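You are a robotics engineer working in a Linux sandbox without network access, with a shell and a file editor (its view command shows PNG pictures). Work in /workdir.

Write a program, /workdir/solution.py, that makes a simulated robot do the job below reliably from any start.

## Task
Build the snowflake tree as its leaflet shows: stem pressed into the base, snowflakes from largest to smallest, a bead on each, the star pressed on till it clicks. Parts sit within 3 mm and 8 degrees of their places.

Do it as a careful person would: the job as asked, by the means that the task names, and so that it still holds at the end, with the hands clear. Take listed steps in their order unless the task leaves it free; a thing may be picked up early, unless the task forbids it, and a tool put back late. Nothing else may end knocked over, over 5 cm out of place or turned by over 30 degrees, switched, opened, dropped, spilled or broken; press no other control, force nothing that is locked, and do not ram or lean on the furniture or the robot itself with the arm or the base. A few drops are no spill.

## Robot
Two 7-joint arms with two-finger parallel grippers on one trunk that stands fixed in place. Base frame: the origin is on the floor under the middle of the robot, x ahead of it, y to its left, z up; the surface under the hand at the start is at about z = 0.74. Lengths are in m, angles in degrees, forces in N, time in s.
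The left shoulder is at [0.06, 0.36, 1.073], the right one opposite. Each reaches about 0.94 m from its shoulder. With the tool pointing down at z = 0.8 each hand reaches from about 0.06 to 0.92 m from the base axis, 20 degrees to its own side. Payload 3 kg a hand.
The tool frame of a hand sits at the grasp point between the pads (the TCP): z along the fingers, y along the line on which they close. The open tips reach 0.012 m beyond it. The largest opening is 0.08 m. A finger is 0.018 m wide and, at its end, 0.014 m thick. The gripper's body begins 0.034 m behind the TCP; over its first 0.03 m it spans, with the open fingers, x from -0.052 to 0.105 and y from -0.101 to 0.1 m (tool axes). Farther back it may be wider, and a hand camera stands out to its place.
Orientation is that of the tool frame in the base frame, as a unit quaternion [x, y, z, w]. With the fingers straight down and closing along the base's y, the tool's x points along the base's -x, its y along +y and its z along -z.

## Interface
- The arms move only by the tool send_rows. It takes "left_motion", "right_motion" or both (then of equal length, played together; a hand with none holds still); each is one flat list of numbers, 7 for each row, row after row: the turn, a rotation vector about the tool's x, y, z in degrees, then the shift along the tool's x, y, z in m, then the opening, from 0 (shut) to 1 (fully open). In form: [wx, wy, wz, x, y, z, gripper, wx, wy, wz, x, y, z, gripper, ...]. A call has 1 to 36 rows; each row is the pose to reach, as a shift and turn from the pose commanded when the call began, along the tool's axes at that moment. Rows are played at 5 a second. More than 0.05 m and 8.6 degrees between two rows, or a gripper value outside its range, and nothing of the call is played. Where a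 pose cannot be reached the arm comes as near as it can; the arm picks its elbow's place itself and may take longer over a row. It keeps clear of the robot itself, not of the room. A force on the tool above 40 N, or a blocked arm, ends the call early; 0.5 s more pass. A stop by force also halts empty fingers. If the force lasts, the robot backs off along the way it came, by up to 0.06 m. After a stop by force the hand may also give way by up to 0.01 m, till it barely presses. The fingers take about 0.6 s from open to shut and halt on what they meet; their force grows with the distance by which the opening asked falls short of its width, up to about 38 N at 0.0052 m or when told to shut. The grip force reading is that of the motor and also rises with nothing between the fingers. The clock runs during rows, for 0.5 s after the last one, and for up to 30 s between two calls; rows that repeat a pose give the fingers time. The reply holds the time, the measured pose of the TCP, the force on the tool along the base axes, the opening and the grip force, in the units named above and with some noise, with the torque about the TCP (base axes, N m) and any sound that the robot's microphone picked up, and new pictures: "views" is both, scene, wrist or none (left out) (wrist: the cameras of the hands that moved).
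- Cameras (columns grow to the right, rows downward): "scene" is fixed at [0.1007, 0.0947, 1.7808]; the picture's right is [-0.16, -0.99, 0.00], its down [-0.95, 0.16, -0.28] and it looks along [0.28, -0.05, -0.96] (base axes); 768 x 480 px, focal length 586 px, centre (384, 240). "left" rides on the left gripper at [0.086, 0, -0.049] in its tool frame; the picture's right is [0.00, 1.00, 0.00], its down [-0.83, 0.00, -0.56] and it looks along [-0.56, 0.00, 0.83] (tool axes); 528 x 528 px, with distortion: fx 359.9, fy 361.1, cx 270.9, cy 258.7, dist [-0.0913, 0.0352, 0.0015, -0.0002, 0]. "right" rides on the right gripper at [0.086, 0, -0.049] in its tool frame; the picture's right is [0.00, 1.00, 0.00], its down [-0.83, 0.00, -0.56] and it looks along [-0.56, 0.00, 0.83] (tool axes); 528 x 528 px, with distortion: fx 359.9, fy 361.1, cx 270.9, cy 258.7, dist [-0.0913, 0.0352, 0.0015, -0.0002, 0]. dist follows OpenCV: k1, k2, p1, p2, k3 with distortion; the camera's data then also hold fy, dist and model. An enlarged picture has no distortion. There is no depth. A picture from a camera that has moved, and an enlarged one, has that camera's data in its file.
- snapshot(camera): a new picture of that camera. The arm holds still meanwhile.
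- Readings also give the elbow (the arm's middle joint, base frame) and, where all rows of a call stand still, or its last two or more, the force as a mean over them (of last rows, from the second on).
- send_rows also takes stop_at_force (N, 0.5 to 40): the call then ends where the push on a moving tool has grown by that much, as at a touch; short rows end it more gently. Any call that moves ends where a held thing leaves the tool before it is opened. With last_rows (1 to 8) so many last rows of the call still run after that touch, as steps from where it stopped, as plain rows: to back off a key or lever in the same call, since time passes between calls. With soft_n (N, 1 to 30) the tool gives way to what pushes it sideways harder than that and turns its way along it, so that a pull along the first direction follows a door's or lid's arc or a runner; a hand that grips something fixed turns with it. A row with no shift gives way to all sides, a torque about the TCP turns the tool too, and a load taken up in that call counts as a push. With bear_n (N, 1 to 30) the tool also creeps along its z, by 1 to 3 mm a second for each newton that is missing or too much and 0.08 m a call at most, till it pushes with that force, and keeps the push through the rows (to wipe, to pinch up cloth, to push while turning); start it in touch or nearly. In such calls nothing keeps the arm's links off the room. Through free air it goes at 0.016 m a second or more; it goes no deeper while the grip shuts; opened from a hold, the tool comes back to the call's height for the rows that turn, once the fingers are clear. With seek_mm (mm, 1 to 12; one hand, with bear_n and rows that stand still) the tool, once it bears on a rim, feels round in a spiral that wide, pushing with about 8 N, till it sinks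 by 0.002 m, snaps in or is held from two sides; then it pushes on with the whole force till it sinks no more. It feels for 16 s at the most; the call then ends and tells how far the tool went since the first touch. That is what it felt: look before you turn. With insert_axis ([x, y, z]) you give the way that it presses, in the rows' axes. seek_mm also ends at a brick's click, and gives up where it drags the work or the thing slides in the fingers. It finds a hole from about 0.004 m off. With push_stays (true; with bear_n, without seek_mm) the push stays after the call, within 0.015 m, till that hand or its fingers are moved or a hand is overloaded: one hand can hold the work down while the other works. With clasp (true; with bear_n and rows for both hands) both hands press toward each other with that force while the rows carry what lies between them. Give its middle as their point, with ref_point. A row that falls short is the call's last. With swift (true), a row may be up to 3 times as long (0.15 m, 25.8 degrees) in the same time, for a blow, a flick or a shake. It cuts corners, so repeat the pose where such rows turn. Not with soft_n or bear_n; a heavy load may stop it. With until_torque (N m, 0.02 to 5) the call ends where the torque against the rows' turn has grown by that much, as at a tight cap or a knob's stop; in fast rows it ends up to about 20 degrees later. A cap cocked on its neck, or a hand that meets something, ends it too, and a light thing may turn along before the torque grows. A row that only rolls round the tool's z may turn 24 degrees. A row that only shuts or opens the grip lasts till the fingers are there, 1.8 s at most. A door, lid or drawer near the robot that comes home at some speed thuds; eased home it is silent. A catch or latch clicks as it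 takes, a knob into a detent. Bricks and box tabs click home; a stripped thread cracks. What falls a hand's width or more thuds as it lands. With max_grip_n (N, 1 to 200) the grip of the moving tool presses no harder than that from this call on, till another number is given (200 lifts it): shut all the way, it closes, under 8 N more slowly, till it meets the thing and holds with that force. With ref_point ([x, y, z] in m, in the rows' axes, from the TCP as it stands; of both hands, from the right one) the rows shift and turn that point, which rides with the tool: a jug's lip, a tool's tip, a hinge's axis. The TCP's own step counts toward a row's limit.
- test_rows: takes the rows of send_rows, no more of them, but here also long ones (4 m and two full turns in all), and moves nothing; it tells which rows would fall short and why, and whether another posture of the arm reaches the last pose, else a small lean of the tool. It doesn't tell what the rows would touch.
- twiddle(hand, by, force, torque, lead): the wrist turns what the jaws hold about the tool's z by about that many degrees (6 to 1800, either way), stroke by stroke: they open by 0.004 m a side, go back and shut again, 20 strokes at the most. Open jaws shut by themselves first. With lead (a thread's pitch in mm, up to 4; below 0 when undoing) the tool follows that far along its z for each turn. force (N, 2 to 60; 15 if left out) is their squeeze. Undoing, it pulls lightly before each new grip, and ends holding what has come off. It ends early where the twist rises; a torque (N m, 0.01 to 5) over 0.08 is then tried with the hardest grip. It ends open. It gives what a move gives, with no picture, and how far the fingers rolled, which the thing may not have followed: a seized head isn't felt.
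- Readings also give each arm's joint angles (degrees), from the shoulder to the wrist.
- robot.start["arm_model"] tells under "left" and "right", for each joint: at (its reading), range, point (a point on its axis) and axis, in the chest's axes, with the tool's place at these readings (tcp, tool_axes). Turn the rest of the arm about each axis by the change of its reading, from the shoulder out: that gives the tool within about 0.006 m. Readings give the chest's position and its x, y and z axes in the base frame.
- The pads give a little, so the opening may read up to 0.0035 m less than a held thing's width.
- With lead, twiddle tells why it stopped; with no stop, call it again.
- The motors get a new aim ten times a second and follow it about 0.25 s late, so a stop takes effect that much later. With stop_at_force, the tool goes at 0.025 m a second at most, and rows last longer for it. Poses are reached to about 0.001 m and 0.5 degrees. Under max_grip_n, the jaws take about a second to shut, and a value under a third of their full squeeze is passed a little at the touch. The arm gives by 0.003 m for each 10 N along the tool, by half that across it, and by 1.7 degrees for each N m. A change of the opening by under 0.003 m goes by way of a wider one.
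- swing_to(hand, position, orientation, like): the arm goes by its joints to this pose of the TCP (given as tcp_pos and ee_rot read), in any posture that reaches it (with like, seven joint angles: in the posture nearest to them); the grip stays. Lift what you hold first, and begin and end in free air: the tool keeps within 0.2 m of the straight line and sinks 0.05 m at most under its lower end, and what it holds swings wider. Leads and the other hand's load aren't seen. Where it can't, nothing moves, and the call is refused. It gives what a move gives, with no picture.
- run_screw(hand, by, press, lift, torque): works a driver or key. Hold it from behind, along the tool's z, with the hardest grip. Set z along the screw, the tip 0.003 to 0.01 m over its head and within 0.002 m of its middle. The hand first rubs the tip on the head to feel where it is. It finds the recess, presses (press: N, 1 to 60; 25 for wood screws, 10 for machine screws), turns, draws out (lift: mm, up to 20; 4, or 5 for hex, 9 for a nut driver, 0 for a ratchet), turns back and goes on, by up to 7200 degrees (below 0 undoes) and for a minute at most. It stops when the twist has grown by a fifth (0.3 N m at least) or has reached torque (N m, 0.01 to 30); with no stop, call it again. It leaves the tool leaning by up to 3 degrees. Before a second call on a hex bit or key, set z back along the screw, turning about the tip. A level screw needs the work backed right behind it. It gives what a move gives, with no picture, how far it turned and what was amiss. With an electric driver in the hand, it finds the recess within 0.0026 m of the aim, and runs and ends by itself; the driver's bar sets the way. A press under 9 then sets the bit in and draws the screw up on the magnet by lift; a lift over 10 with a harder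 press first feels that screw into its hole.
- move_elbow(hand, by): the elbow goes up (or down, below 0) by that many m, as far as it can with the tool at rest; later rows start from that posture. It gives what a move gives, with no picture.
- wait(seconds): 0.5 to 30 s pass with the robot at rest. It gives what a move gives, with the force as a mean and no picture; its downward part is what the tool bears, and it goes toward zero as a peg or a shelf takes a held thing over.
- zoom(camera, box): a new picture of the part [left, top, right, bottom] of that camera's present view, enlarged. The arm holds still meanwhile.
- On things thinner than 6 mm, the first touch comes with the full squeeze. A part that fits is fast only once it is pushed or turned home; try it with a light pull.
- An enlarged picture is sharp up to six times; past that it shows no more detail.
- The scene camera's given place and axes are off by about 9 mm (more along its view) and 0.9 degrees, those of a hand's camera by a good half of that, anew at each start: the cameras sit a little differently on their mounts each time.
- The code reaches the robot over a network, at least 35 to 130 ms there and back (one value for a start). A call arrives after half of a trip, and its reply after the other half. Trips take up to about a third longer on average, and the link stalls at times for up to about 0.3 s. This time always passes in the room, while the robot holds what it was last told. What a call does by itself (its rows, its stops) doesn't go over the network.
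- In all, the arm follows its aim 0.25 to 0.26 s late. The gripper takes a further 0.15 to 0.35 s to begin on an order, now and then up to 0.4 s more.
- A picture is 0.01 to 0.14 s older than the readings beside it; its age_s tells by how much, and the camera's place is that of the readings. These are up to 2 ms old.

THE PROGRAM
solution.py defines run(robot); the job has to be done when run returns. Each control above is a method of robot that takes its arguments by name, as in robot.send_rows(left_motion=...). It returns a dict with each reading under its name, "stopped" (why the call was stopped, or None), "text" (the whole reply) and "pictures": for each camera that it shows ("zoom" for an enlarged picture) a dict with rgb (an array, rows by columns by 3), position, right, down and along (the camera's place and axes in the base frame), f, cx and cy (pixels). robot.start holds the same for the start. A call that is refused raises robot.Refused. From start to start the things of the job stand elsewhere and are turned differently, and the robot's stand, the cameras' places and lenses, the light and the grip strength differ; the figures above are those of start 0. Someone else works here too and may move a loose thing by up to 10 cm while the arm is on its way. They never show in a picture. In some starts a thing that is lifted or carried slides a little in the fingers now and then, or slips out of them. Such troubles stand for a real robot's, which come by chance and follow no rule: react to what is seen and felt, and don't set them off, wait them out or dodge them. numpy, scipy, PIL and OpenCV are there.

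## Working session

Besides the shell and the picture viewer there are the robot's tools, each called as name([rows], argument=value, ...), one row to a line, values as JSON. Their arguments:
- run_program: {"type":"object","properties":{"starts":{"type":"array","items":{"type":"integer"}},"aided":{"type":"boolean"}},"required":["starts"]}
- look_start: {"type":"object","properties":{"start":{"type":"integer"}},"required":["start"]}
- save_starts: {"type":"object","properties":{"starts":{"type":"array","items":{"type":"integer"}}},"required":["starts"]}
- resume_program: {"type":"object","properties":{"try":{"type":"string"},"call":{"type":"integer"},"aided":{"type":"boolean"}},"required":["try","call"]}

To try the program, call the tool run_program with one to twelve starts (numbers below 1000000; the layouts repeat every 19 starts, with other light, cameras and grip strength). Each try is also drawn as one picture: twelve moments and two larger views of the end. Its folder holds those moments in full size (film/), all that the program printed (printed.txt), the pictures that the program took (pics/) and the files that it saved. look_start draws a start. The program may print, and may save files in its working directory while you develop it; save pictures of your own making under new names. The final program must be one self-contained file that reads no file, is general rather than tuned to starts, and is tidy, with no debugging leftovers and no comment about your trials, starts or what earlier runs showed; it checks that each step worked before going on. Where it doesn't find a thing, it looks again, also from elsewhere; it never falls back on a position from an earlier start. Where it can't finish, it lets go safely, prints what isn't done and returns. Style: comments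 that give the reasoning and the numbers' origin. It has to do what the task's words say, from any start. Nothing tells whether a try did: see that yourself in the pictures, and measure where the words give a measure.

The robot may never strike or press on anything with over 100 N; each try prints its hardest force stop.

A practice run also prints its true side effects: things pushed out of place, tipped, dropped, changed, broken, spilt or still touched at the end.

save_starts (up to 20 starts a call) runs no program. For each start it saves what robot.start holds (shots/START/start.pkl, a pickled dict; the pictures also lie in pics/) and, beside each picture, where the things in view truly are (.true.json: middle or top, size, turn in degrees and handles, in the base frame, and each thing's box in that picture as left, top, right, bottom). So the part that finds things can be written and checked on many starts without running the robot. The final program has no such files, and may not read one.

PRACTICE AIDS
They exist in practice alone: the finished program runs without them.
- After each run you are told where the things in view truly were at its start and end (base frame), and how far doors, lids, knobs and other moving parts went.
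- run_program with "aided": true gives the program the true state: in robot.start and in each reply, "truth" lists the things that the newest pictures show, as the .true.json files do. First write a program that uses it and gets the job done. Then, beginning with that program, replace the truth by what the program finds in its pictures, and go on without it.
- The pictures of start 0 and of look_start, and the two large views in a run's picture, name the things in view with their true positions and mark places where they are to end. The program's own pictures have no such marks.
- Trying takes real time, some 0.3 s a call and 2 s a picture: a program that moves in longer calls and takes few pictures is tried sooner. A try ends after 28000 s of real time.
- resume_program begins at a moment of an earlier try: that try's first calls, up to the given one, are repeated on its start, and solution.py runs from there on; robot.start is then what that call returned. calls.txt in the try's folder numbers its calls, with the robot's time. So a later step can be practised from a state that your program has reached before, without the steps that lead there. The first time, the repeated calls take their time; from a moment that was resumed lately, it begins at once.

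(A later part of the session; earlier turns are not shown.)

run_program(starts=[26,28,25,31,20,21], aided=true)

```text
start 26: the program ran to its end; ended at 835 s after 478 calls; force stops 0; side effects: none; picture: runs/019_start26/film.png
truly, at the start (base frame, m): huge green snowflake middle [0.735, 0.25, 0.766], turned -90.0 degrees; red wooden bead middle [0.507, -0.017, 0.759], turned 75.0 degrees; large white snowflake middle [0.74, -0.305, 0.766], turned -67.0 degrees; red wooden bead middle [0.609, 0.058, 0.759], turned 158.0 degrees; large green snowflake middle [0.59, 0.24, 0.766], turned -44.0 degrees; red wooden bead middle [0.474, -0.215, 0.75], turned -155.0 degrees; medium white snowflake middle [0.6, -0.3, 0.766], turned -21.0 degrees; red wooden bead middle [0.853, 0.144, 0.747], turned -43.0 degrees; medium green snowflake middle [0.75, 0.115, 0.766], turned 2.0 degrees; red wooden bead middle [0.458, -0.275, 0.747], turned -103.0 degrees; small white snowflake middle [0.755, -0.175, 0.766], turned 25.0 degrees; red wooden bead middle [0.563, -0.048, 0.759], turned -107.0 degrees; small green snowflake middle [0.64, 0.12, 0.766], turned 48.0 degrees; red wooden bead middle [0.631, -0.425, 0.747], turned 79.0 degrees; tree stem middle [0.65, -0.18, 0.845], turned -90.0 degrees; gold star topper middle [0.535, -0.225, 0.783], turned -90.0 degrees
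truly, at the end (base frame, m): huge green snowflake middle [0.69, -0.029, 0.8], turned -148.0 degrees; red wooden bead middle [0.69, -0.03, 0.847], turned 76.0 degrees; large white snowflake middle [0.691, -0.03, 0.819], turned -60.0 degrees; large green snowflake middle [0.69, -0.029, 0.838], turned -90.0 degrees; red wooden bead middle [0.691, -0.03, 0.884], turned 126.0 degrees; medium white snowflake middle [0.69, -0.029, 0.856], turned 0.0 degrees; red wooden bead middle [0.69, -0.029, 0.866], turned -43.0 degrees; medium green snowflake middle [0.691, -0.03, 0.875], turned -30.0 degrees; red wooden bead middle [0.691, -0.03, 0.903], turned -101.0 degrees; small white snowflake middle [0.691, -0.03, 0.894], turned 0.0 degrees; red wooden bead middle [0.69, -0.03, 0.828], turned -107.0 degrees; small green snowflake middle [0.69, -0.03, 0.913], turned -30.0 degrees; red wooden bead middle [0.691, -0.03, 0.922], turned 109.0 degrees; tree stem middle [0.69, -0.03, 0.852], turned -85.0 degrees; gold star topper middle [0.691, -0.03, 0.963], turned -89.0 degrees; red mailer right front ear middle [0.525, 0.545, 0.741], turned to -0.0 degrees (shut 90.0, open 0.0)
truly, parts that move: red mailer right front ear turns from 90 (shut) to 0 (open) degrees: -0 at the start, -0 to -0 on the way, -0 at the end
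The tree is built.

start 28: the program ran to its end; ended at 187 s after 94 calls; force stops 0; side effects: none; picture: runs/019_start28/film.png
truly, at the start (base frame, m): huge green snowflake middle [0.735, 0.2, 0.766], turned -90.0 degrees; red wooden bead middle [0.81, -0.001, 0.759], turned -40.0 degrees; large white snowflake middle [0.74, -0.355, 0.766], turned -67.0 degrees; red wooden bead middle [0.826, -0.139, 0.751], turned 108.0 degrees; large green snowflake middle [0.59, 0.19, 0.766], turned -44.0 degrees; red wooden bead middle [0.627, -0.269, 0.759], turned -148.0 degrees; medium white snowflake middle [0.6, -0.35, 0.766], turned -21.0 degrees; red wooden bead middle [0.451, -0.305, 0.747], turned -120.0 degrees; medium green snowflake middle [0.75, 0.065, 0.766], turned 2.0 degrees; red wooden bead middle [0.468, -0.254, 0.747], turned 161.0 degrees; small white snowflake middle [0.755, -0.225, 0.766], turned 25.0 degrees; red wooden bead middle [0.588, -0.033, 0.759], turned 131.0 degrees; small green snowflake middle [0.64, 0.07, 0.766], turned 48.0 degrees; red wooden bead middle [0.762, -0.157, 0.759], turned 79.0 degrees; tree stem middle [0.65, -0.23, 0.845], turned -90.0 degrees; gold star topper middle [0.535, -0.275, 0.783], turned -90.0 degrees
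truly, at the end (base frame, m): huge green snowflake middle [0.735, 0.2, 0.766], turned -90.0 degrees; red wooden bead middle [0.81, -0.001, 0.759], turned -40.0 degrees; large white snowflake middle [0.74, -0.355, 0.766], turned -67.0 degrees; red wooden bead middle [0.58, -0.172, 0.759], turned 46.0 degrees; large green snowflake middle [0.59, 0.19, 0.766], turned -44.0 degrees; red wooden bead middle [0.627, -0.269, 0.759], turned -148.0 degrees; medium white snowflake middle [0.6, -0.35, 0.766], turned -21.0 degrees; red wooden bead middle [0.451, -0.305, 0.747], turned -120.0 degrees; medium green snowflake middle [0.75, 0.065, 0.766], turned 2.0 degrees; red wooden bead middle [0.468, -0.254, 0.747], turned 161.0 degrees; small white snowflake middle [0.755, -0.225, 0.766], turned 25.0 degrees; red wooden bead middle [0.588, -0.033, 0.759], turned 131.0 degrees; small green snowflake middle [0.64, 0.07, 0.766], turned 48.0 degrees; red wooden bead middle [0.762, -0.157, 0.759], turned 79.0 degrees; tree stem middle [0.65, -0.23, 0.845], turned -90.0 degrees; gold star topper middle [0.535, -0.275, 0.783], turned -90.0 degrees
Stopped, because no hand can bring stem to the tree. Not done: stem, flake 1, bead 1, flake 2, bead 2, flake 3, bead 3, flake 4, bead 4, flake 5, bead 5, flake 6, bead 6, flake 7, bead 7, star.

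start 25: the program ran to its end; ended at 810 s after 462 calls; force stops 0; side effects: none; picture: runs/019_start25/film.png
truly, at the start (base frame, m): huge green snowflake middle [0.735, 0.25, 0.766], turned -90.0 degrees; red wooden bead middle [0.839, 0.156, 0.75], turned -13.0 degrees; large white snowflake middle [0.74, -0.305, 0.766], turned -67.0 degrees; red wooden bead middle [0.499, 0.019, 0.759], turned -7.0 degrees; large green snowflake middle [0.59, 0.24, 0.766], turned -44.0 degrees; red wooden bead middle [0.829, 0.222, 0.747], turned 164.0 degrees; medium white snowflake middle [0.6, -0.3, 0.766], turned -21.0 degrees; red wooden bead middle [0.465, -0.135, 0.747], turned 69.0 degrees; medium green snowflake middle [0.75, 0.115, 0.766], turned 2.0 degrees; red wooden bead middle [0.648, -0.144, 0.759], turned 93.0 degrees; small white snowflake middle [0.755, -0.175, 0.766], turned 25.0 degrees; red wooden bead middle [0.611, 0.054, 0.759], turned 7.0 degrees; small green snowflake middle [0.64, 0.12, 0.766], turned 48.0 degrees; red wooden bead middle [0.679, 0.056, 0.759], turned 167.0 degrees; tree stem middle [0.65, -0.18, 0.845], turned -90.0 degrees; gold star topper middle [0.535, -0.225, 0.783], turned -90.0 degrees
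truly, at the end (base frame, m): huge green snowflake middle [0.69, -0.03, 0.8], turned -90.0 degrees; red wooden bead middle [0.69, -0.03, 0.885], turned -1.0 degrees; large white snowflake middle [0.69, -0.03, 0.819], turned -60.0 degrees; red wooden bead middle [0.69, -0.03, 0.866], turned -12.0 degrees; large green snowflake middle [0.69, -0.03, 0.838], turned -150.0 degrees; red wooden bead middle [0.69, -0.03, 0.923], turned 167.0 degrees; medium white snowflake middle [0.69, -0.029, 0.856], turned 0.0 degrees; red wooden bead middle [0.689, -0.03, 0.904], turned 64.0 degrees; medium green snowflake middle [0.689, -0.03, 0.875], turned -30.0 degrees; red wooden bead middle [0.69, -0.03, 0.847], turned 89.0 degrees; small white snowflake middle [0.689, -0.03, 0.894], turned -3.0 degrees; small green snowflake middle [0.689, -0.031, 0.913], turned 31.0 degrees; red wooden bead middle [0.69, -0.029, 0.828], turned 171.0 degrees; tree stem middle [0.69, -0.03, 0.852], turned -97.0 degrees; gold star topper middle [0.689, -0.03, 0.963], turned -92.0 degrees; red mailer right front ear middle [0.525, 0.545, 0.741], turned to -0.0 degrees (shut 90.0, open 0.0)
truly, parts that move: red mailer right front ear turns from 90 (shut) to 0 (open) degrees: -0 at the start, -0 to -0 on the way, -0 at the end
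The tree is built.

start 31: the program ran to its end; ended at 583 s after 315 calls; force stops 0; side effects: none; picture: runs/019_start31/film.png
truly, at the start (base frame, m): huge green snowflake middle [0.635, 0.35, 0.766], turned -90.0 degrees; red wooden bead middle [0.752, 0.347, 0.747], turned -31.0 degrees; large white snowflake middle [0.64, -0.205, 0.766], turned -67.0 degrees; red wooden bead middle [0.63, 0.449, 0.747], turned -157.0 degrees; large green snowflake middle [0.49, 0.34, 0.766], turned -44.0 degrees; red wooden bead middle [0.713, 0.185, 0.759], turned 8.0 degrees; medium white snowflake middle [0.5, -0.2, 0.766], turned -21.0 degrees; red wooden bead middle [0.497, -0.081, 0.759], turned -101.0 degrees; medium green snowflake middle [0.65, 0.215, 0.766], turned 2.0 degrees; red wooden bead middle [0.357, -0.051, 0.747], turned -157.0 degrees; small white snowflake middle [0.655, -0.075, 0.766], turned 25.0 degrees; red wooden bead middle [0.405, 0.197, 0.759], turned -135.0 degrees; small green snowflake middle [0.54, 0.22, 0.766], turned 48.0 degrees; red wooden bead middle [0.372, 0.139, 0.747], turned 6.0 degrees; tree stem middle [0.55, -0.08, 0.845], turned -90.0 degrees; gold star topper middle [0.435, -0.125, 0.783], turned -90.0 degrees
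truly, at the end (base frame, m): huge green snowflake middle [0.592, 0.069, 0.8], turned -89.0 degrees; red wooden bead middle [0.752, 0.347, 0.747], turned -31.0 degrees; large white snowflake middle [0.591, 0.07, 0.819], turned -60.0 degrees; red wooden bead middle [0.63, 0.449, 0.747], turned -157.0 degrees; large green snowflake middle [0.591, 0.069, 0.838], turned -89.0 degrees; red wooden bead middle [0.591, 0.069, 0.828], turned 9.0 degrees; medium white snowflake middle [0.591, 0.069, 0.857], turned 0.0 degrees; medium green snowflake middle [0.595, 0.172, 0.754], turned -131.0 degrees; red wooden bead middle [0.357, -0.051, 0.747], turned -157.0 degrees; small white snowflake middle [0.655, -0.075, 0.766], turned 25.0 degrees; small green snowflake middle [0.54, 0.22, 0.766], turned 48.0 degrees; red wooden bead middle [0.591, 0.069, 0.866], turned 6.0 degrees; tree stem middle [0.591, 0.069, 0.852], turned -85.0 degrees; gold star topper middle [0.435, -0.125, 0.783], turned -90.0 degrees; address label middle [0.676, 0.51, 0.815], turned -90.0 degrees; red mailer right inner wall middle [0.51, 0.572, 0.741], turned to 0.0 degrees (shut 90.0, open 0.0)
truly, parts that move: red mailer right inner wall turns from 90 (shut) to 0 (open) degrees: 0 at the start, 0 to 0 on the way, 0 at the end
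flake 5: it slipped out of the fingers
Stopped, because no hand can bring flake 5 to the tree. Not done: flake 5, bead 5, flake 6, bead 6, flake 7, bead 7, star.

start 20: the program ran to its end; ended at 862 s after 505 calls; force stops 0; side effects: none; picture: runs/019_start20/film.png
truly, at the start (base frame, m): huge green snowflake middle [0.735, 0.15, 0.766], turned -90.0 degrees; red wooden bead middle [0.608, -0.054, 0.759], turned 2.0 degrees; large white snowflake middle [0.74, -0.405, 0.766], turned -67.0 degrees; red wooden bead middle [0.851, -0.134, 0.747], turned 5.0 degrees; large green snowflake middle [0.59, 0.14, 0.766], turned -44.0 degrees; red wooden bead middle [0.461, -0.153, 0.747], turned 46.0 degrees; medium white snowflake middle [0.6, -0.4, 0.766], turned -21.0 degrees; red wooden bead middle [0.581, -0.204, 0.759], turned -37.0 degrees; medium green snowflake middle [0.75, 0.015, 0.766], turned 2.0 degrees; red wooden bead middle [0.521, 0.048, 0.759], turned -21.0 degrees; small white snowflake middle [0.755, -0.275, 0.766], turned 25.0 degrees; red wooden bead middle [0.639, -0.529, 0.747], turned 108.0 degrees; small green snowflake middle [0.64, 0.02, 0.766], turned 48.0 degrees; red wooden bead middle [0.502, -0.25, 0.759], turned -80.0 degrees; tree stem middle [0.65, -0.28, 0.845], turned -90.0 degrees; gold star topper middle [0.535, -0.325, 0.783], turned -90.0 degrees
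truly, at the end (base frame, m): huge green snowflake middle [0.69, -0.129, 0.8], turned -150.0 degrees; large white snowflake middle [0.69, -0.13, 0.819], turned -60.0 degrees; red wooden bead middle [0.691, -0.129, 0.847], turned -3.0 degrees; large green snowflake middle [0.69, -0.129, 0.838], turned -30.0 degrees; red wooden bead middle [0.69, -0.129, 0.885], turned 30.0 degrees; medium white snowflake middle [0.69, -0.13, 0.856], turned 0.0 degrees; red wooden bead middle [0.69, -0.129, 0.828], turned -37.0 degrees; medium green snowflake middle [0.69, -0.13, 0.875], turned 30.0 degrees; red wooden bead middle [0.69, -0.13, 0.903], turned 10.0 degrees; small white snowflake middle [0.691, -0.13, 0.894], turned 0.0 degrees; red wooden bead middle [0.691, -0.13, 0.922], turned 108.0 degrees; small green snowflake middle [0.69, -0.13, 0.913], turned 30.0 degrees; red wooden bead middle [0.69, -0.129, 0.866], turned -80.0 degrees; tree stem middle [0.69, -0.13, 0.852], turned -90.0 degrees; gold star topper middle [0.69, -0.13, 0.963], turned -90.0 degrees; red mailer right front ear middle [0.525, 0.445, 0.741], turned to -0.0 degrees (shut 90.0, open 0.0)
truly, parts that move: red mailer right front ear turns from 90 (shut) to 0 (open) degrees: -0 at the start, -0 to -0 on the way, -0 at the end; red mailer front wall turns from 90 (shut) to 0 (open) degrees: 0 at the start, 0 to 0 on the way, 0 at the end; red mailer right inner wall turns from 90 (shut) to 0 (open) degrees: 0 at the start, 0 to 0 on the way, 0 at the end
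bead: it is not where it was seen
The tree is built.

start 21: the program ran to its end; ended at 821 s after 472 calls; force stops 0; side effects: none; picture: runs/019_start21/film.png
truly, at the start (base frame, m): huge green snowflake middle [0.685, 0.25, 0.766], turned -90.0 degrees; red wooden bead middle [0.778, 0.244, 0.747], turned 43.0 degrees; large white snowflake middle [0.69, -0.305, 0.766], turned -67.0 degrees; red wooden bead middle [0.45, 0.013, 0.759], turned 151.0 degrees; large green snowflake middle [0.54, 0.24, 0.766], turned -44.0 degrees; red wooden bead middle [0.442, -0.204, 0.759], turned 137.0 degrees; medium white snowflake middle [0.55, -0.3, 0.766], turned -21.0 degrees; red wooden bead middle [0.531, 0.008, 0.759], turned -172.0 degrees; medium green snowflake middle [0.7, 0.115, 0.766], turned 2.0 degrees; red wooden bead middle [0.53, 0.075, 0.759], turned -81.0 degrees; small white snowflake middle [0.705, -0.175, 0.766], turned 25.0 degrees; red wooden bead middle [0.412, 0.165, 0.747], turned -88.0 degrees; small green snowflake middle [0.59, 0.12, 0.766], turned 48.0 degrees; red wooden bead middle [0.734, -0.021, 0.759], turned -86.0 degrees; tree stem middle [0.6, -0.18, 0.845], turned -90.0 degrees; gold star topper middle [0.485, -0.225, 0.783], turned -90.0 degrees
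truly, at the end (base frame, m): huge green snowflake middle [0.64, -0.03, 0.8], turned -91.0 degrees; red wooden bead middle [0.639, -0.032, 0.922], turned 41.0 degrees; large white snowflake middle [0.64, -0.031, 0.819], turned -63.0 degrees; red wooden bead middle [0.64, -0.031, 0.866], turned 148.0 degrees; large green snowflake middle [0.64, -0.031, 0.838], turned -30.0 degrees; red wooden bead middle [0.64, -0.031, 0.885], turned 136.0 degrees; medium white snowflake middle [0.64, -0.03, 0.856], turned 0.0 degrees; medium green snowflake middle [0.64, -0.03, 0.875], turned 30.0 degrees; red wooden bead middle [0.641, -0.03, 0.847], turned -86.0 degrees; small white snowflake middle [0.64, -0.032, 0.894], turned -1.0 degrees; red wooden bead middle [0.64, -0.031, 0.903], turned -86.0 degrees; small green snowflake middle [0.64, -0.031, 0.913], turned 30.0 degrees; red wooden bead middle [0.639, -0.03, 0.828], turned -86.0 degrees; tree stem middle [0.64, -0.031, 0.852], turned -86.0 degrees; gold star topper middle [0.64, -0.032, 0.963], turned -90.0 degrees; red mailer right front ear middle [0.475, 0.545, 0.741], turned to -0.0 degrees (shut 90.0, open 0.0)
truly, parts that move: red mailer right outer wall turns from 90 (shut) to 0 (open) degrees: -0 at the start, -0 to -0 on the way, -0 at the end; red mailer right front ear turns from 90 (shut) to 0 (open) degrees: -0 at the start, -0 to -0 on the way, -0 at the end
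The tree is built.
```

```bash
cd /workdir; tail -42 runs/019_start28/log.txt | cut -c1-230; echo ======; tail -34 runs/019_start31/log.txt | cut -c1-230
```

```text
[55 87s]   found bead [ 0.7619 -0.1571  0.7589] tilt 0 ERR [-0.1 -0.1 -0.1] yaw 0.0 truetilt 0
[55 87s]   found bead [ 0.627  -0.2691  0.7589] tilt 0 ERR [ 0.  -0.1 -0.1] yaw -0.0 truetilt 0
[55 87s]   found bead [ 0.8246 -0.1392  0.7504] tilt 89 ERR [-1.4 -0.2 -0.6] yaw 0.0 truetilt 55
[55 87s]   found flake [0.7347 0.1998 0.7654] tilt 0 ERR [-0.3 -0.2 -0.6] yaw 0.1 truetilt 0
[55 87s]   found flake [ 0.7402 -0.3551  0.7654] tilt 0 ERR [ 0.2 -0.1 -0.6] yaw 0.1 truetilt 0
[55 87s]   found flake [0.5895 0.1894 0.7654] tilt 0 ERR [-0.5 -0.6 -0.6] yaw 0.1 truetilt 0
[55 87s]   found flake [ 0.6001 -0.3502  0.7654] tilt 0 ERR [ 0.1 -0.2 -0.6] yaw 0.1 truetilt 0
[55 87s]   found flake [0.7499 0.0647 0.7654] tilt 0 ERR [-0.1 -0.3 -0.6] yaw 0.1 truetilt 0
[55 87s]   found flake [ 0.7551 -0.225   0.7654] tilt 0 ERR [ 0.1  0.  -0.6] yaw 0.1 truetilt 0
[55 87s]   found flake [0.6397 0.0695 0.7654] tilt 0 ERR [-0.3 -0.5 -0.6] yaw 0.2 truetilt 0
[55 87s] set_aside ['stem']
[57 124s]   travel left [0.434 0.425 1.111] head 117 tilt 42 J [  -6  -35  -18  151   35   64 -101] model roll 63 bend 71
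[58 124s]   choose bead right [ 0.827 -0.139  0.759] head 180 tilt 8 cost 45.0 fall 0.000 cpu 3.5
[58 124s] pick ['stem']
[60 131s]   travel right [ 0.827 -0.139  0.799] head 180 tilt 8 J [17 63 -1 61 -1 48 17] model roll 62 bend 48
[62 133s]   fit003 inspect bead q 0.68 d [ 2.8 -0.2 -2.2] 41.4 deg tilt 57.0 ERR [ 1.3 -0.4 -2.8] yaw 0.0 truetilt 55
[62 133s]   fit004 inspect bead q 0.64 d [ 0.  -0.  -0.2] 2.3 deg tilt 56.5 ERR [-0.4 -0.4 -1.3] yaw -0.0 truetilt 55
[62 133s] set_aside ['stem']
[63 133s]   choose bead right [ 0.828 -0.139  0.759] head 180 tilt 8 cost 36.1 fall 0.000 cpu 2.3
[63 133s] pick ['stem']
[64 141s]   travel right [ 0.828 -0.139  0.799] head 180 tilt 8 J [17 64 -2 60 -1 48 18] model roll 63 bend 48
[66 142s]   fit005 inspect bead q 0.67 d [ 1.6 -0.3 -1.3] 2.4 deg tilt 55.6 ERR [ 1.1 -0.7 -2.6] yaw 0.0 truetilt 55
[66 142s]   fit006 inspect bead q 0.63 d [ 0.1 -0.  -0.1] 0.9 deg tilt 55.4 ERR [-0.3 -0.6 -1.3] yaw 0.0 truetilt 55
[69 150s]   fit007 is_still_there bead q 0.68 d [ 1.1 -0.1 -0.3] 1.2 deg tilt 55.2 ERR [ 0.7 -0.8 -1.6] yaw -0.0 truetilt 55
[72 158s]   travel right [ 0.58  -0.177  0.796] head 178 tilt 27 J [ 48  31 -28 130 -45  14  70] model roll 124 bend 24
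[73 158s]   fit008 inspect_load bead q 0.82 d [ 0.6 -0.  -0.2] 5.8 deg tilt 35.4 ERR [ 0.8 -0.4 -1.1] yaw 0.0 truetilt 35
[78 165s]   fit009 inspect_load bead q 0.82 d [-0.4 -0.6  0.2] 2.2 deg tilt 61.7 ERR [ 0.2 -0.5 -1. ] yaw -0.0 truetilt 62
[78 165s]   bring [ 0.582 -0.182  0.768] head 122 tilt 0 fall 0.000 cpu 0.7
[79 168s]     send_rows right {'stop_at_force': 3} [0.5814, -0.1828, 0.7711] [-0.2, 0.3, -0.6] 0.02 stopped in row 13 (right hand): the force on the tool changed by as much as was asked; the commanded pose now lies on the row's li
[81 171s]     send_rows right {'stop_at_force': 3} [0.5815, -0.1827, 0.7711] [-0.7, 0.0, 0.4] 0.02 stopped in row 3 (right hand): the force on the tool changed by as much as was asked; the commanded pose now lies on the row's line
[85 175s]     test_rows right {} None None None None right hand would fall short: row 5, 6, 7 (row 5: joint 7 at its end (1 is at the shoulder); short by 0.012 m and 95.0 degrees; another posture of the arm reaches the last
[86 175s]     test_rows right {} None None None None right hand would fall short: row 5, 6, 7 (row 5: joint 7 at its end (1 is at the shoulder); short by 0.012 m and 97.0 degrees; another posture of the arm reaches the last
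[87 175s]     test_rows right {} None None None None right hand would fall short: row 4, 5, 6, 7 (row 4: joint 7 at its end (1 is at the shoulder); short by 0.007 m and 46.0 degrees; another posture of the arm reaches the l
[88 175s]     test_rows right {} None None None None right hand would fall short: row 5, 6 (row 5: joint 7 at its end (1 is at the shoulder); short by 0.01 m and 55.0 degrees; another posture of the arm reaches the last pos
[89 175s]     test_rows right {} None None None None right hand would fall short: row 4, 5, 6, 7 (row 4: joint 2, 7 at its end (1 is at the shoulder); short by 0.01 m and 61.0 degrees; another posture of the arm reaches the
[90 175s]     test_rows right {} None None None None right hand would fall short: row 5, 6, 7 (row 5: joint 2, 7 at its end (1 is at the shoulder); short by 0.015 m and 100.0 degrees; another posture of the arm reaches the 
[91 175s]     test_rows right {} None None None None right hand would fall short: row 6, 7 (row 6: joint 7 at its end (1 is at the shoulder); short by 0.01 m and 55.0 degrees; another posture of the arm reaches the last pos
[92 175s]     test_rows right {} None None None None right hand would fall short: row 6, 7 (row 6: joint 7 at its end (1 is at the shoulder); short by 0.007 m and 56.0 degrees; another posture of the arm reaches the last po
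[92 175s]   choose NONE cpu 1.0
[92 175s] set_aside ['stem']
[94 187s]   travel right [ 0.446 -0.431  1.106] head -125 tilt 38 J [ 35 -58 -54 154 -13  50 -57] model roll -54 bend 63
[94 187s] end cpu 84
======
[275 511s]   bring [0.592 0.07  0.874] head 180 tilt 1 fall 0.039 cpu 0.6
[277 513s]   fit075 inspect_load bead q 0.95 d [0.1 0.1 0.3] 0.2 deg tilt 0.2 ERR [-0.6  0.1  0.1] yaw -0.0 truetilt 1
[281 519s]   fit076 check_seat bead q 0.71 d [-0.  -0.1  0. ] 0.9 deg tilt 0.2 ERR [-0.7  0.6  0.2] yaw -0.0 truetilt 0
[281 519s]   check_seat True cpu 0.1
[281 519s]   fit077 inspect_tree stem q 0.82 d [ 0.7 -0.5  0.1] 0.3 deg tilt 0.4 ERR [-0.5  0.2 -0.7] yaw -0.0 truetilt 0
[281 519s]   tree True [0.5898 0.0692] sway [0.7 0.5]
[282 519s]   choose flake 5 left [0.626 0.2   0.772] head 32 tilt 0 cost 2.2 fall 0.000 cpu 0.1
[282 519s] pick ['flake 5']
[283 521s]     move_elbow
[285 528s]   travel left [0.626 0.2   0.812] head 32 tilt 0 J [-127  -38  143  116   36   38 -156] model roll 87 bend 32
[287 530s]   fit078 inspect flake q 1.00 d [-0.6 -0.   0.1] 0.2 deg tilt 0.2 ERR [-0.9 -0.9 -0.3] yaw -0.2 truetilt 0
[292 537s]   fit079 is_still_there flake q 0.99 d [0.2 0.3 0. ] 0.2 deg tilt 0.2 ERR [-0.7 -0.6 -0.3] yaw -0.2 truetilt 0
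[294 541s] thread ['flake 5']
[295 542s]     move_elbow
[296 545s]     send_rows left {} [0.5888, 0.126, 0.9783] [-0.3, -0.4, 0.5] 0.0147 stopped in row 12 (left hand): the held thing left the tool; the commanded pose is now the measured one heard: thud | stopped in row 12 (left hand):
[297 546s]   travel left [0.563 0.07  0.97 ] head -0 tilt 0 J [-113  -16  135  118   14   51 -151] model roll 97 bend 50
[297 546s] MISHAP in bring it slipped out of the fingers
[297 546s] MISHAP in thread it slipped out of the fingers
[299 549s] look_round ['flake 5']
[300 549s]     test_rows left {} None None None None left hand would fall short: row 4 (row 4: joint 3, 7 at its end (1 is at the shoulder); short by 0.004 m and 81.0 degrees; another posture of the arm reaches the last pos
[303 556s]   travel left [0.547 0.145 0.962] head 160 tilt 10 J [-97 -21 117 120  20  63 -11] model roll -48 bend 60
[306 557s]     move_elbow
[307 561s]   travel left [0.59  0.156 0.966] head 90 tilt 15 J [-110  -20  132  116    1   56  -68] model roll 11 bend 57
[310 563s]     move_elbow
[311 567s]   travel left [0.552 0.106 0.963] head 30 tilt 34 J [-105   -8  137  133  -48   34  -79] model roll 33 bend 37
[312 567s]   fit080 check_seat flake q 0.06 d [ 0.1  1.  -1.8] 1.5 deg tilt 0.7 ERR [  -4.7 -101.5  119.9] yaw -17.5 truetilt 180
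[312 567s]   check_seat False cpu 0.9
[312 567s]   found flake [0.5944 0.1713 0.7537] tilt 0 ERR [-0.6 -0.7 -0.3] yaw -0.1 truetilt 180
[312 567s]   choose NONE cpu 0.1
[312 567s] set_aside ['flake 5']
[312 567s]   choose NONE cpu 0.1
[314 576s]   travel left [0.431 0.421 1.104] head 114 tilt 37 J [-144   57  126  152  -10   57  -67] model roll 62 bend 69
[315 583s]     swing_to
[315 583s] end cpu 118
```

```bash
cd /workdir; ls runs/019_start28 | head -30 | tr '\n' ' '; sed -n 76,95p runs/019_start28/calls.txt | cut -c1-200; python - <<'EOF'
import pickle
s=pickle.load(open('/workdir/shots/9/start.pkl','rb'))
print(s['arm_model']['right']['range'], s['right_joint angles'], s['left_joint angles'])
EOF
echo; grep -h "travel" runs/019_start*/log.txt | sed 's/.*J \[//; s/\].*//' | python -c "
import sys,numpy as np
J=np.array([[float(x) for x in l.split()] for l in sys.stdin]); print(len(J)); print(np.percentile(J,[0,2,10,50,90,98,100],axis=0).round())"; grep -c "test_rows" runs/019_start*/log.txt; grep -h "MISHAP" runs/019_start*/log.txt | cut -c1-150
```

```text
calls.txt d001.pkl d002.pkl d003.pkl d004.pkl d005.pkl d006.pkl d007.pkl d008.pkl d009.pkl f001.jpg f001b.jpg f002.jpg f002b.jpg f003.jpg f004.jpg f005.jpg f006.jpg f007.jpg f008.jpg f009.jpg film film.png heights.png log.txt pics printed.txt solution.py 76 163.7 s send_rows
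77 164.7 s send_rows
78 164.8 s zoom
79 168.2 s send_rows
80 169.7 s wait
81 170.8 s send_rows
82 172.3 s wait
83 173.7 s send_rows
84 175.1 s send_rows
85 178.7 s test_rows
86 178.7 s test_rows
87 178.8 s test_rows
88 178.9 s test_rows
89 178.9 s test_rows
90 179.0 s test_rows
91 179.1 s test_rows
92 179.1 s test_rows
93 184.1 s send_rows
94 186.8 s send_rows
[[-164.0, 164.0], [-99.0, 99.0], [-164.0, 164.0], [6.0, 174.0], [-164.0, 164.0], [-33.0, 179.0], [-209.0, 119.0]] [4.2, 2.6, 0.0, 123.4, 0.0, 54.0, 4.2] [22.1, -2.0, 6.9, 118.1, 0.3, 63.9, 28.9]

314
[[-144.  -63.  -57.   50.  -85.   12. -159.]
 [-105.  -52.  -49.   60.  -53.   18. -141.]
 [ -18.  -38.  -26.   79.  -40.   29. -104.]
 [  12.   20.    9.  115.   -4.   58.  -60.]
 [  29.   43.   38.  151.   28.   75.   46.]
 [  42.   62.  132.  154.   40.   94.  102.]
 [  49.   68.  143.  158.   51.  103.  114.]]
runs/019_start20/log.txt:3
runs/019_start21/log.txt:0
runs/019_start25/log.txt:0
runs/019_start26/log.txt:1
runs/019_start28/log.txt:8
runs/019_start31/log.txt:1
[369 647s] MISHAP in pick it is not where it was seen
[297 546s] MISHAP in bring it slipped out of the fingers
[297 546s] MISHAP in thread it slipped out of the fingers
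```

```bash
cd /workdir; cat > solution.py <<'EOF'
def run(robot):
    print(robot.start["right_joint angles"])
    for name, turns in (("wrapped", [60, 100, 40, -20, -80, -140, -175, 170]), ("plain", [60, 100, 40, -20, -80, -140, -175, -190]),
                        ("wrapped2", [-60, -120, -178, 172]), ("plain2", [-60, -120, -178, -188])):
        rows = [v for t in turns for v in (0, 0, t, 0, 0, 0, 1)]
        try: print(name, robot.test_rows(right_motion=rows)["text"][:260])
        except robot.Refused as e: print(name, "refused", e)
EOF
```

```text
(no output)
```

run_program(starts=[9], aided=true)

```text
start 9: the program ran to its end; ended at 0 s after 4 calls; force stops 0; side effects: none; picture: runs/020_start9/film.png
truly, at the start (base frame, m): huge green snowflake middle [0.735, 0.2, 0.766], turned -90.0 degrees; red wooden bead middle [0.81, -0.001, 0.759], turned -40.0 degrees; large white snowflake middle [0.74, -0.355, 0.766], turned -67.0 degrees; red wooden bead middle [0.826, -0.139, 0.751], turned 108.0 degrees; large green snowflake middle [0.59, 0.19, 0.766], turned -44.0 degrees; red wooden bead middle [0.627, -0.269, 0.759], turned -148.0 degrees; medium white snowflake middle [0.6, -0.35, 0.766], turned -21.0 degrees; red wooden bead middle [0.451, -0.305, 0.747], turned -120.0 degrees; medium green snowflake middle [0.75, 0.065, 0.766], turned 2.0 degrees; red wooden bead middle [0.468, -0.254, 0.747], turned 161.0 degrees; small white snowflake middle [0.755, -0.225, 0.766], turned 25.0 degrees; red wooden bead middle [0.588, -0.033, 0.759], turned 131.0 degrees; small green snowflake middle [0.64, 0.07, 0.766], turned 48.0 degrees; red wooden bead middle [0.762, -0.157, 0.759], turned 79.0 degrees; tree stem middle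 [0.65, -0.23, 0.845], turned -90.0 degrees; gold star topper middle [0.535, -0.275, 0.783], turned -90.0 degrees
truly, at the end (base frame, m): huge green snowflake middle [0.735, 0.2, 0.766], turned -90.0 degrees; red wooden bead middle [0.81, -0.001, 0.759], turned -40.0 degrees; large white snowflake middle [0.74, -0.355, 0.766], turned -67.0 degrees; red wooden bead middle [0.826, -0.139, 0.751], turned 108.0 degrees; large green snowflake middle [0.59, 0.19, 0.766], turned -44.0 degrees; red wooden bead middle [0.627, -0.269, 0.759], turned -148.0 degrees; medium white snowflake middle [0.6, -0.35, 0.766], turned -21.0 degrees; red wooden bead middle [0.451, -0.305, 0.747], turned -120.0 degrees; medium green snowflake middle [0.75, 0.065, 0.766], turned 2.0 degrees; red wooden bead middle [0.468, -0.254, 0.747], turned 161.0 degrees; small white snowflake middle [0.755, -0.225, 0.766], turned 25.0 degrees; red wooden bead middle [0.588, -0.033, 0.759], turned 131.0 degrees; small green snowflake middle [0.64, 0.07, 0.766], turned 48.0 degrees; red wooden bead middle [0.762, -0.157, 0.759], turned 79.0 degrees; tree stem middle [0.65, -0.23, 0.845], turned -90.0 degrees; gold star topper middle [0.535, -0.275, 0.783], turned -90.0 degrees
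[4.2, 2.6, 0.0, 123.4, 0.0, 54.0, 4.2]
wrapped right hand would fall short: row 8 (row 8: joint 2, 7 at its end (1 is at the shoulder); short by 0.001 m and 8.0 degrees; another posture of the arm reaches the last pose)
plain every row is in reach
wrapped2 right hand would fall short: row 4 (row 4: joint 2, 7 at its end (1 is at the shoulder); short by 0.002 m and 10.0 degrees; another posture of the arm reaches the last pose)
plain2 every row is in reach
```

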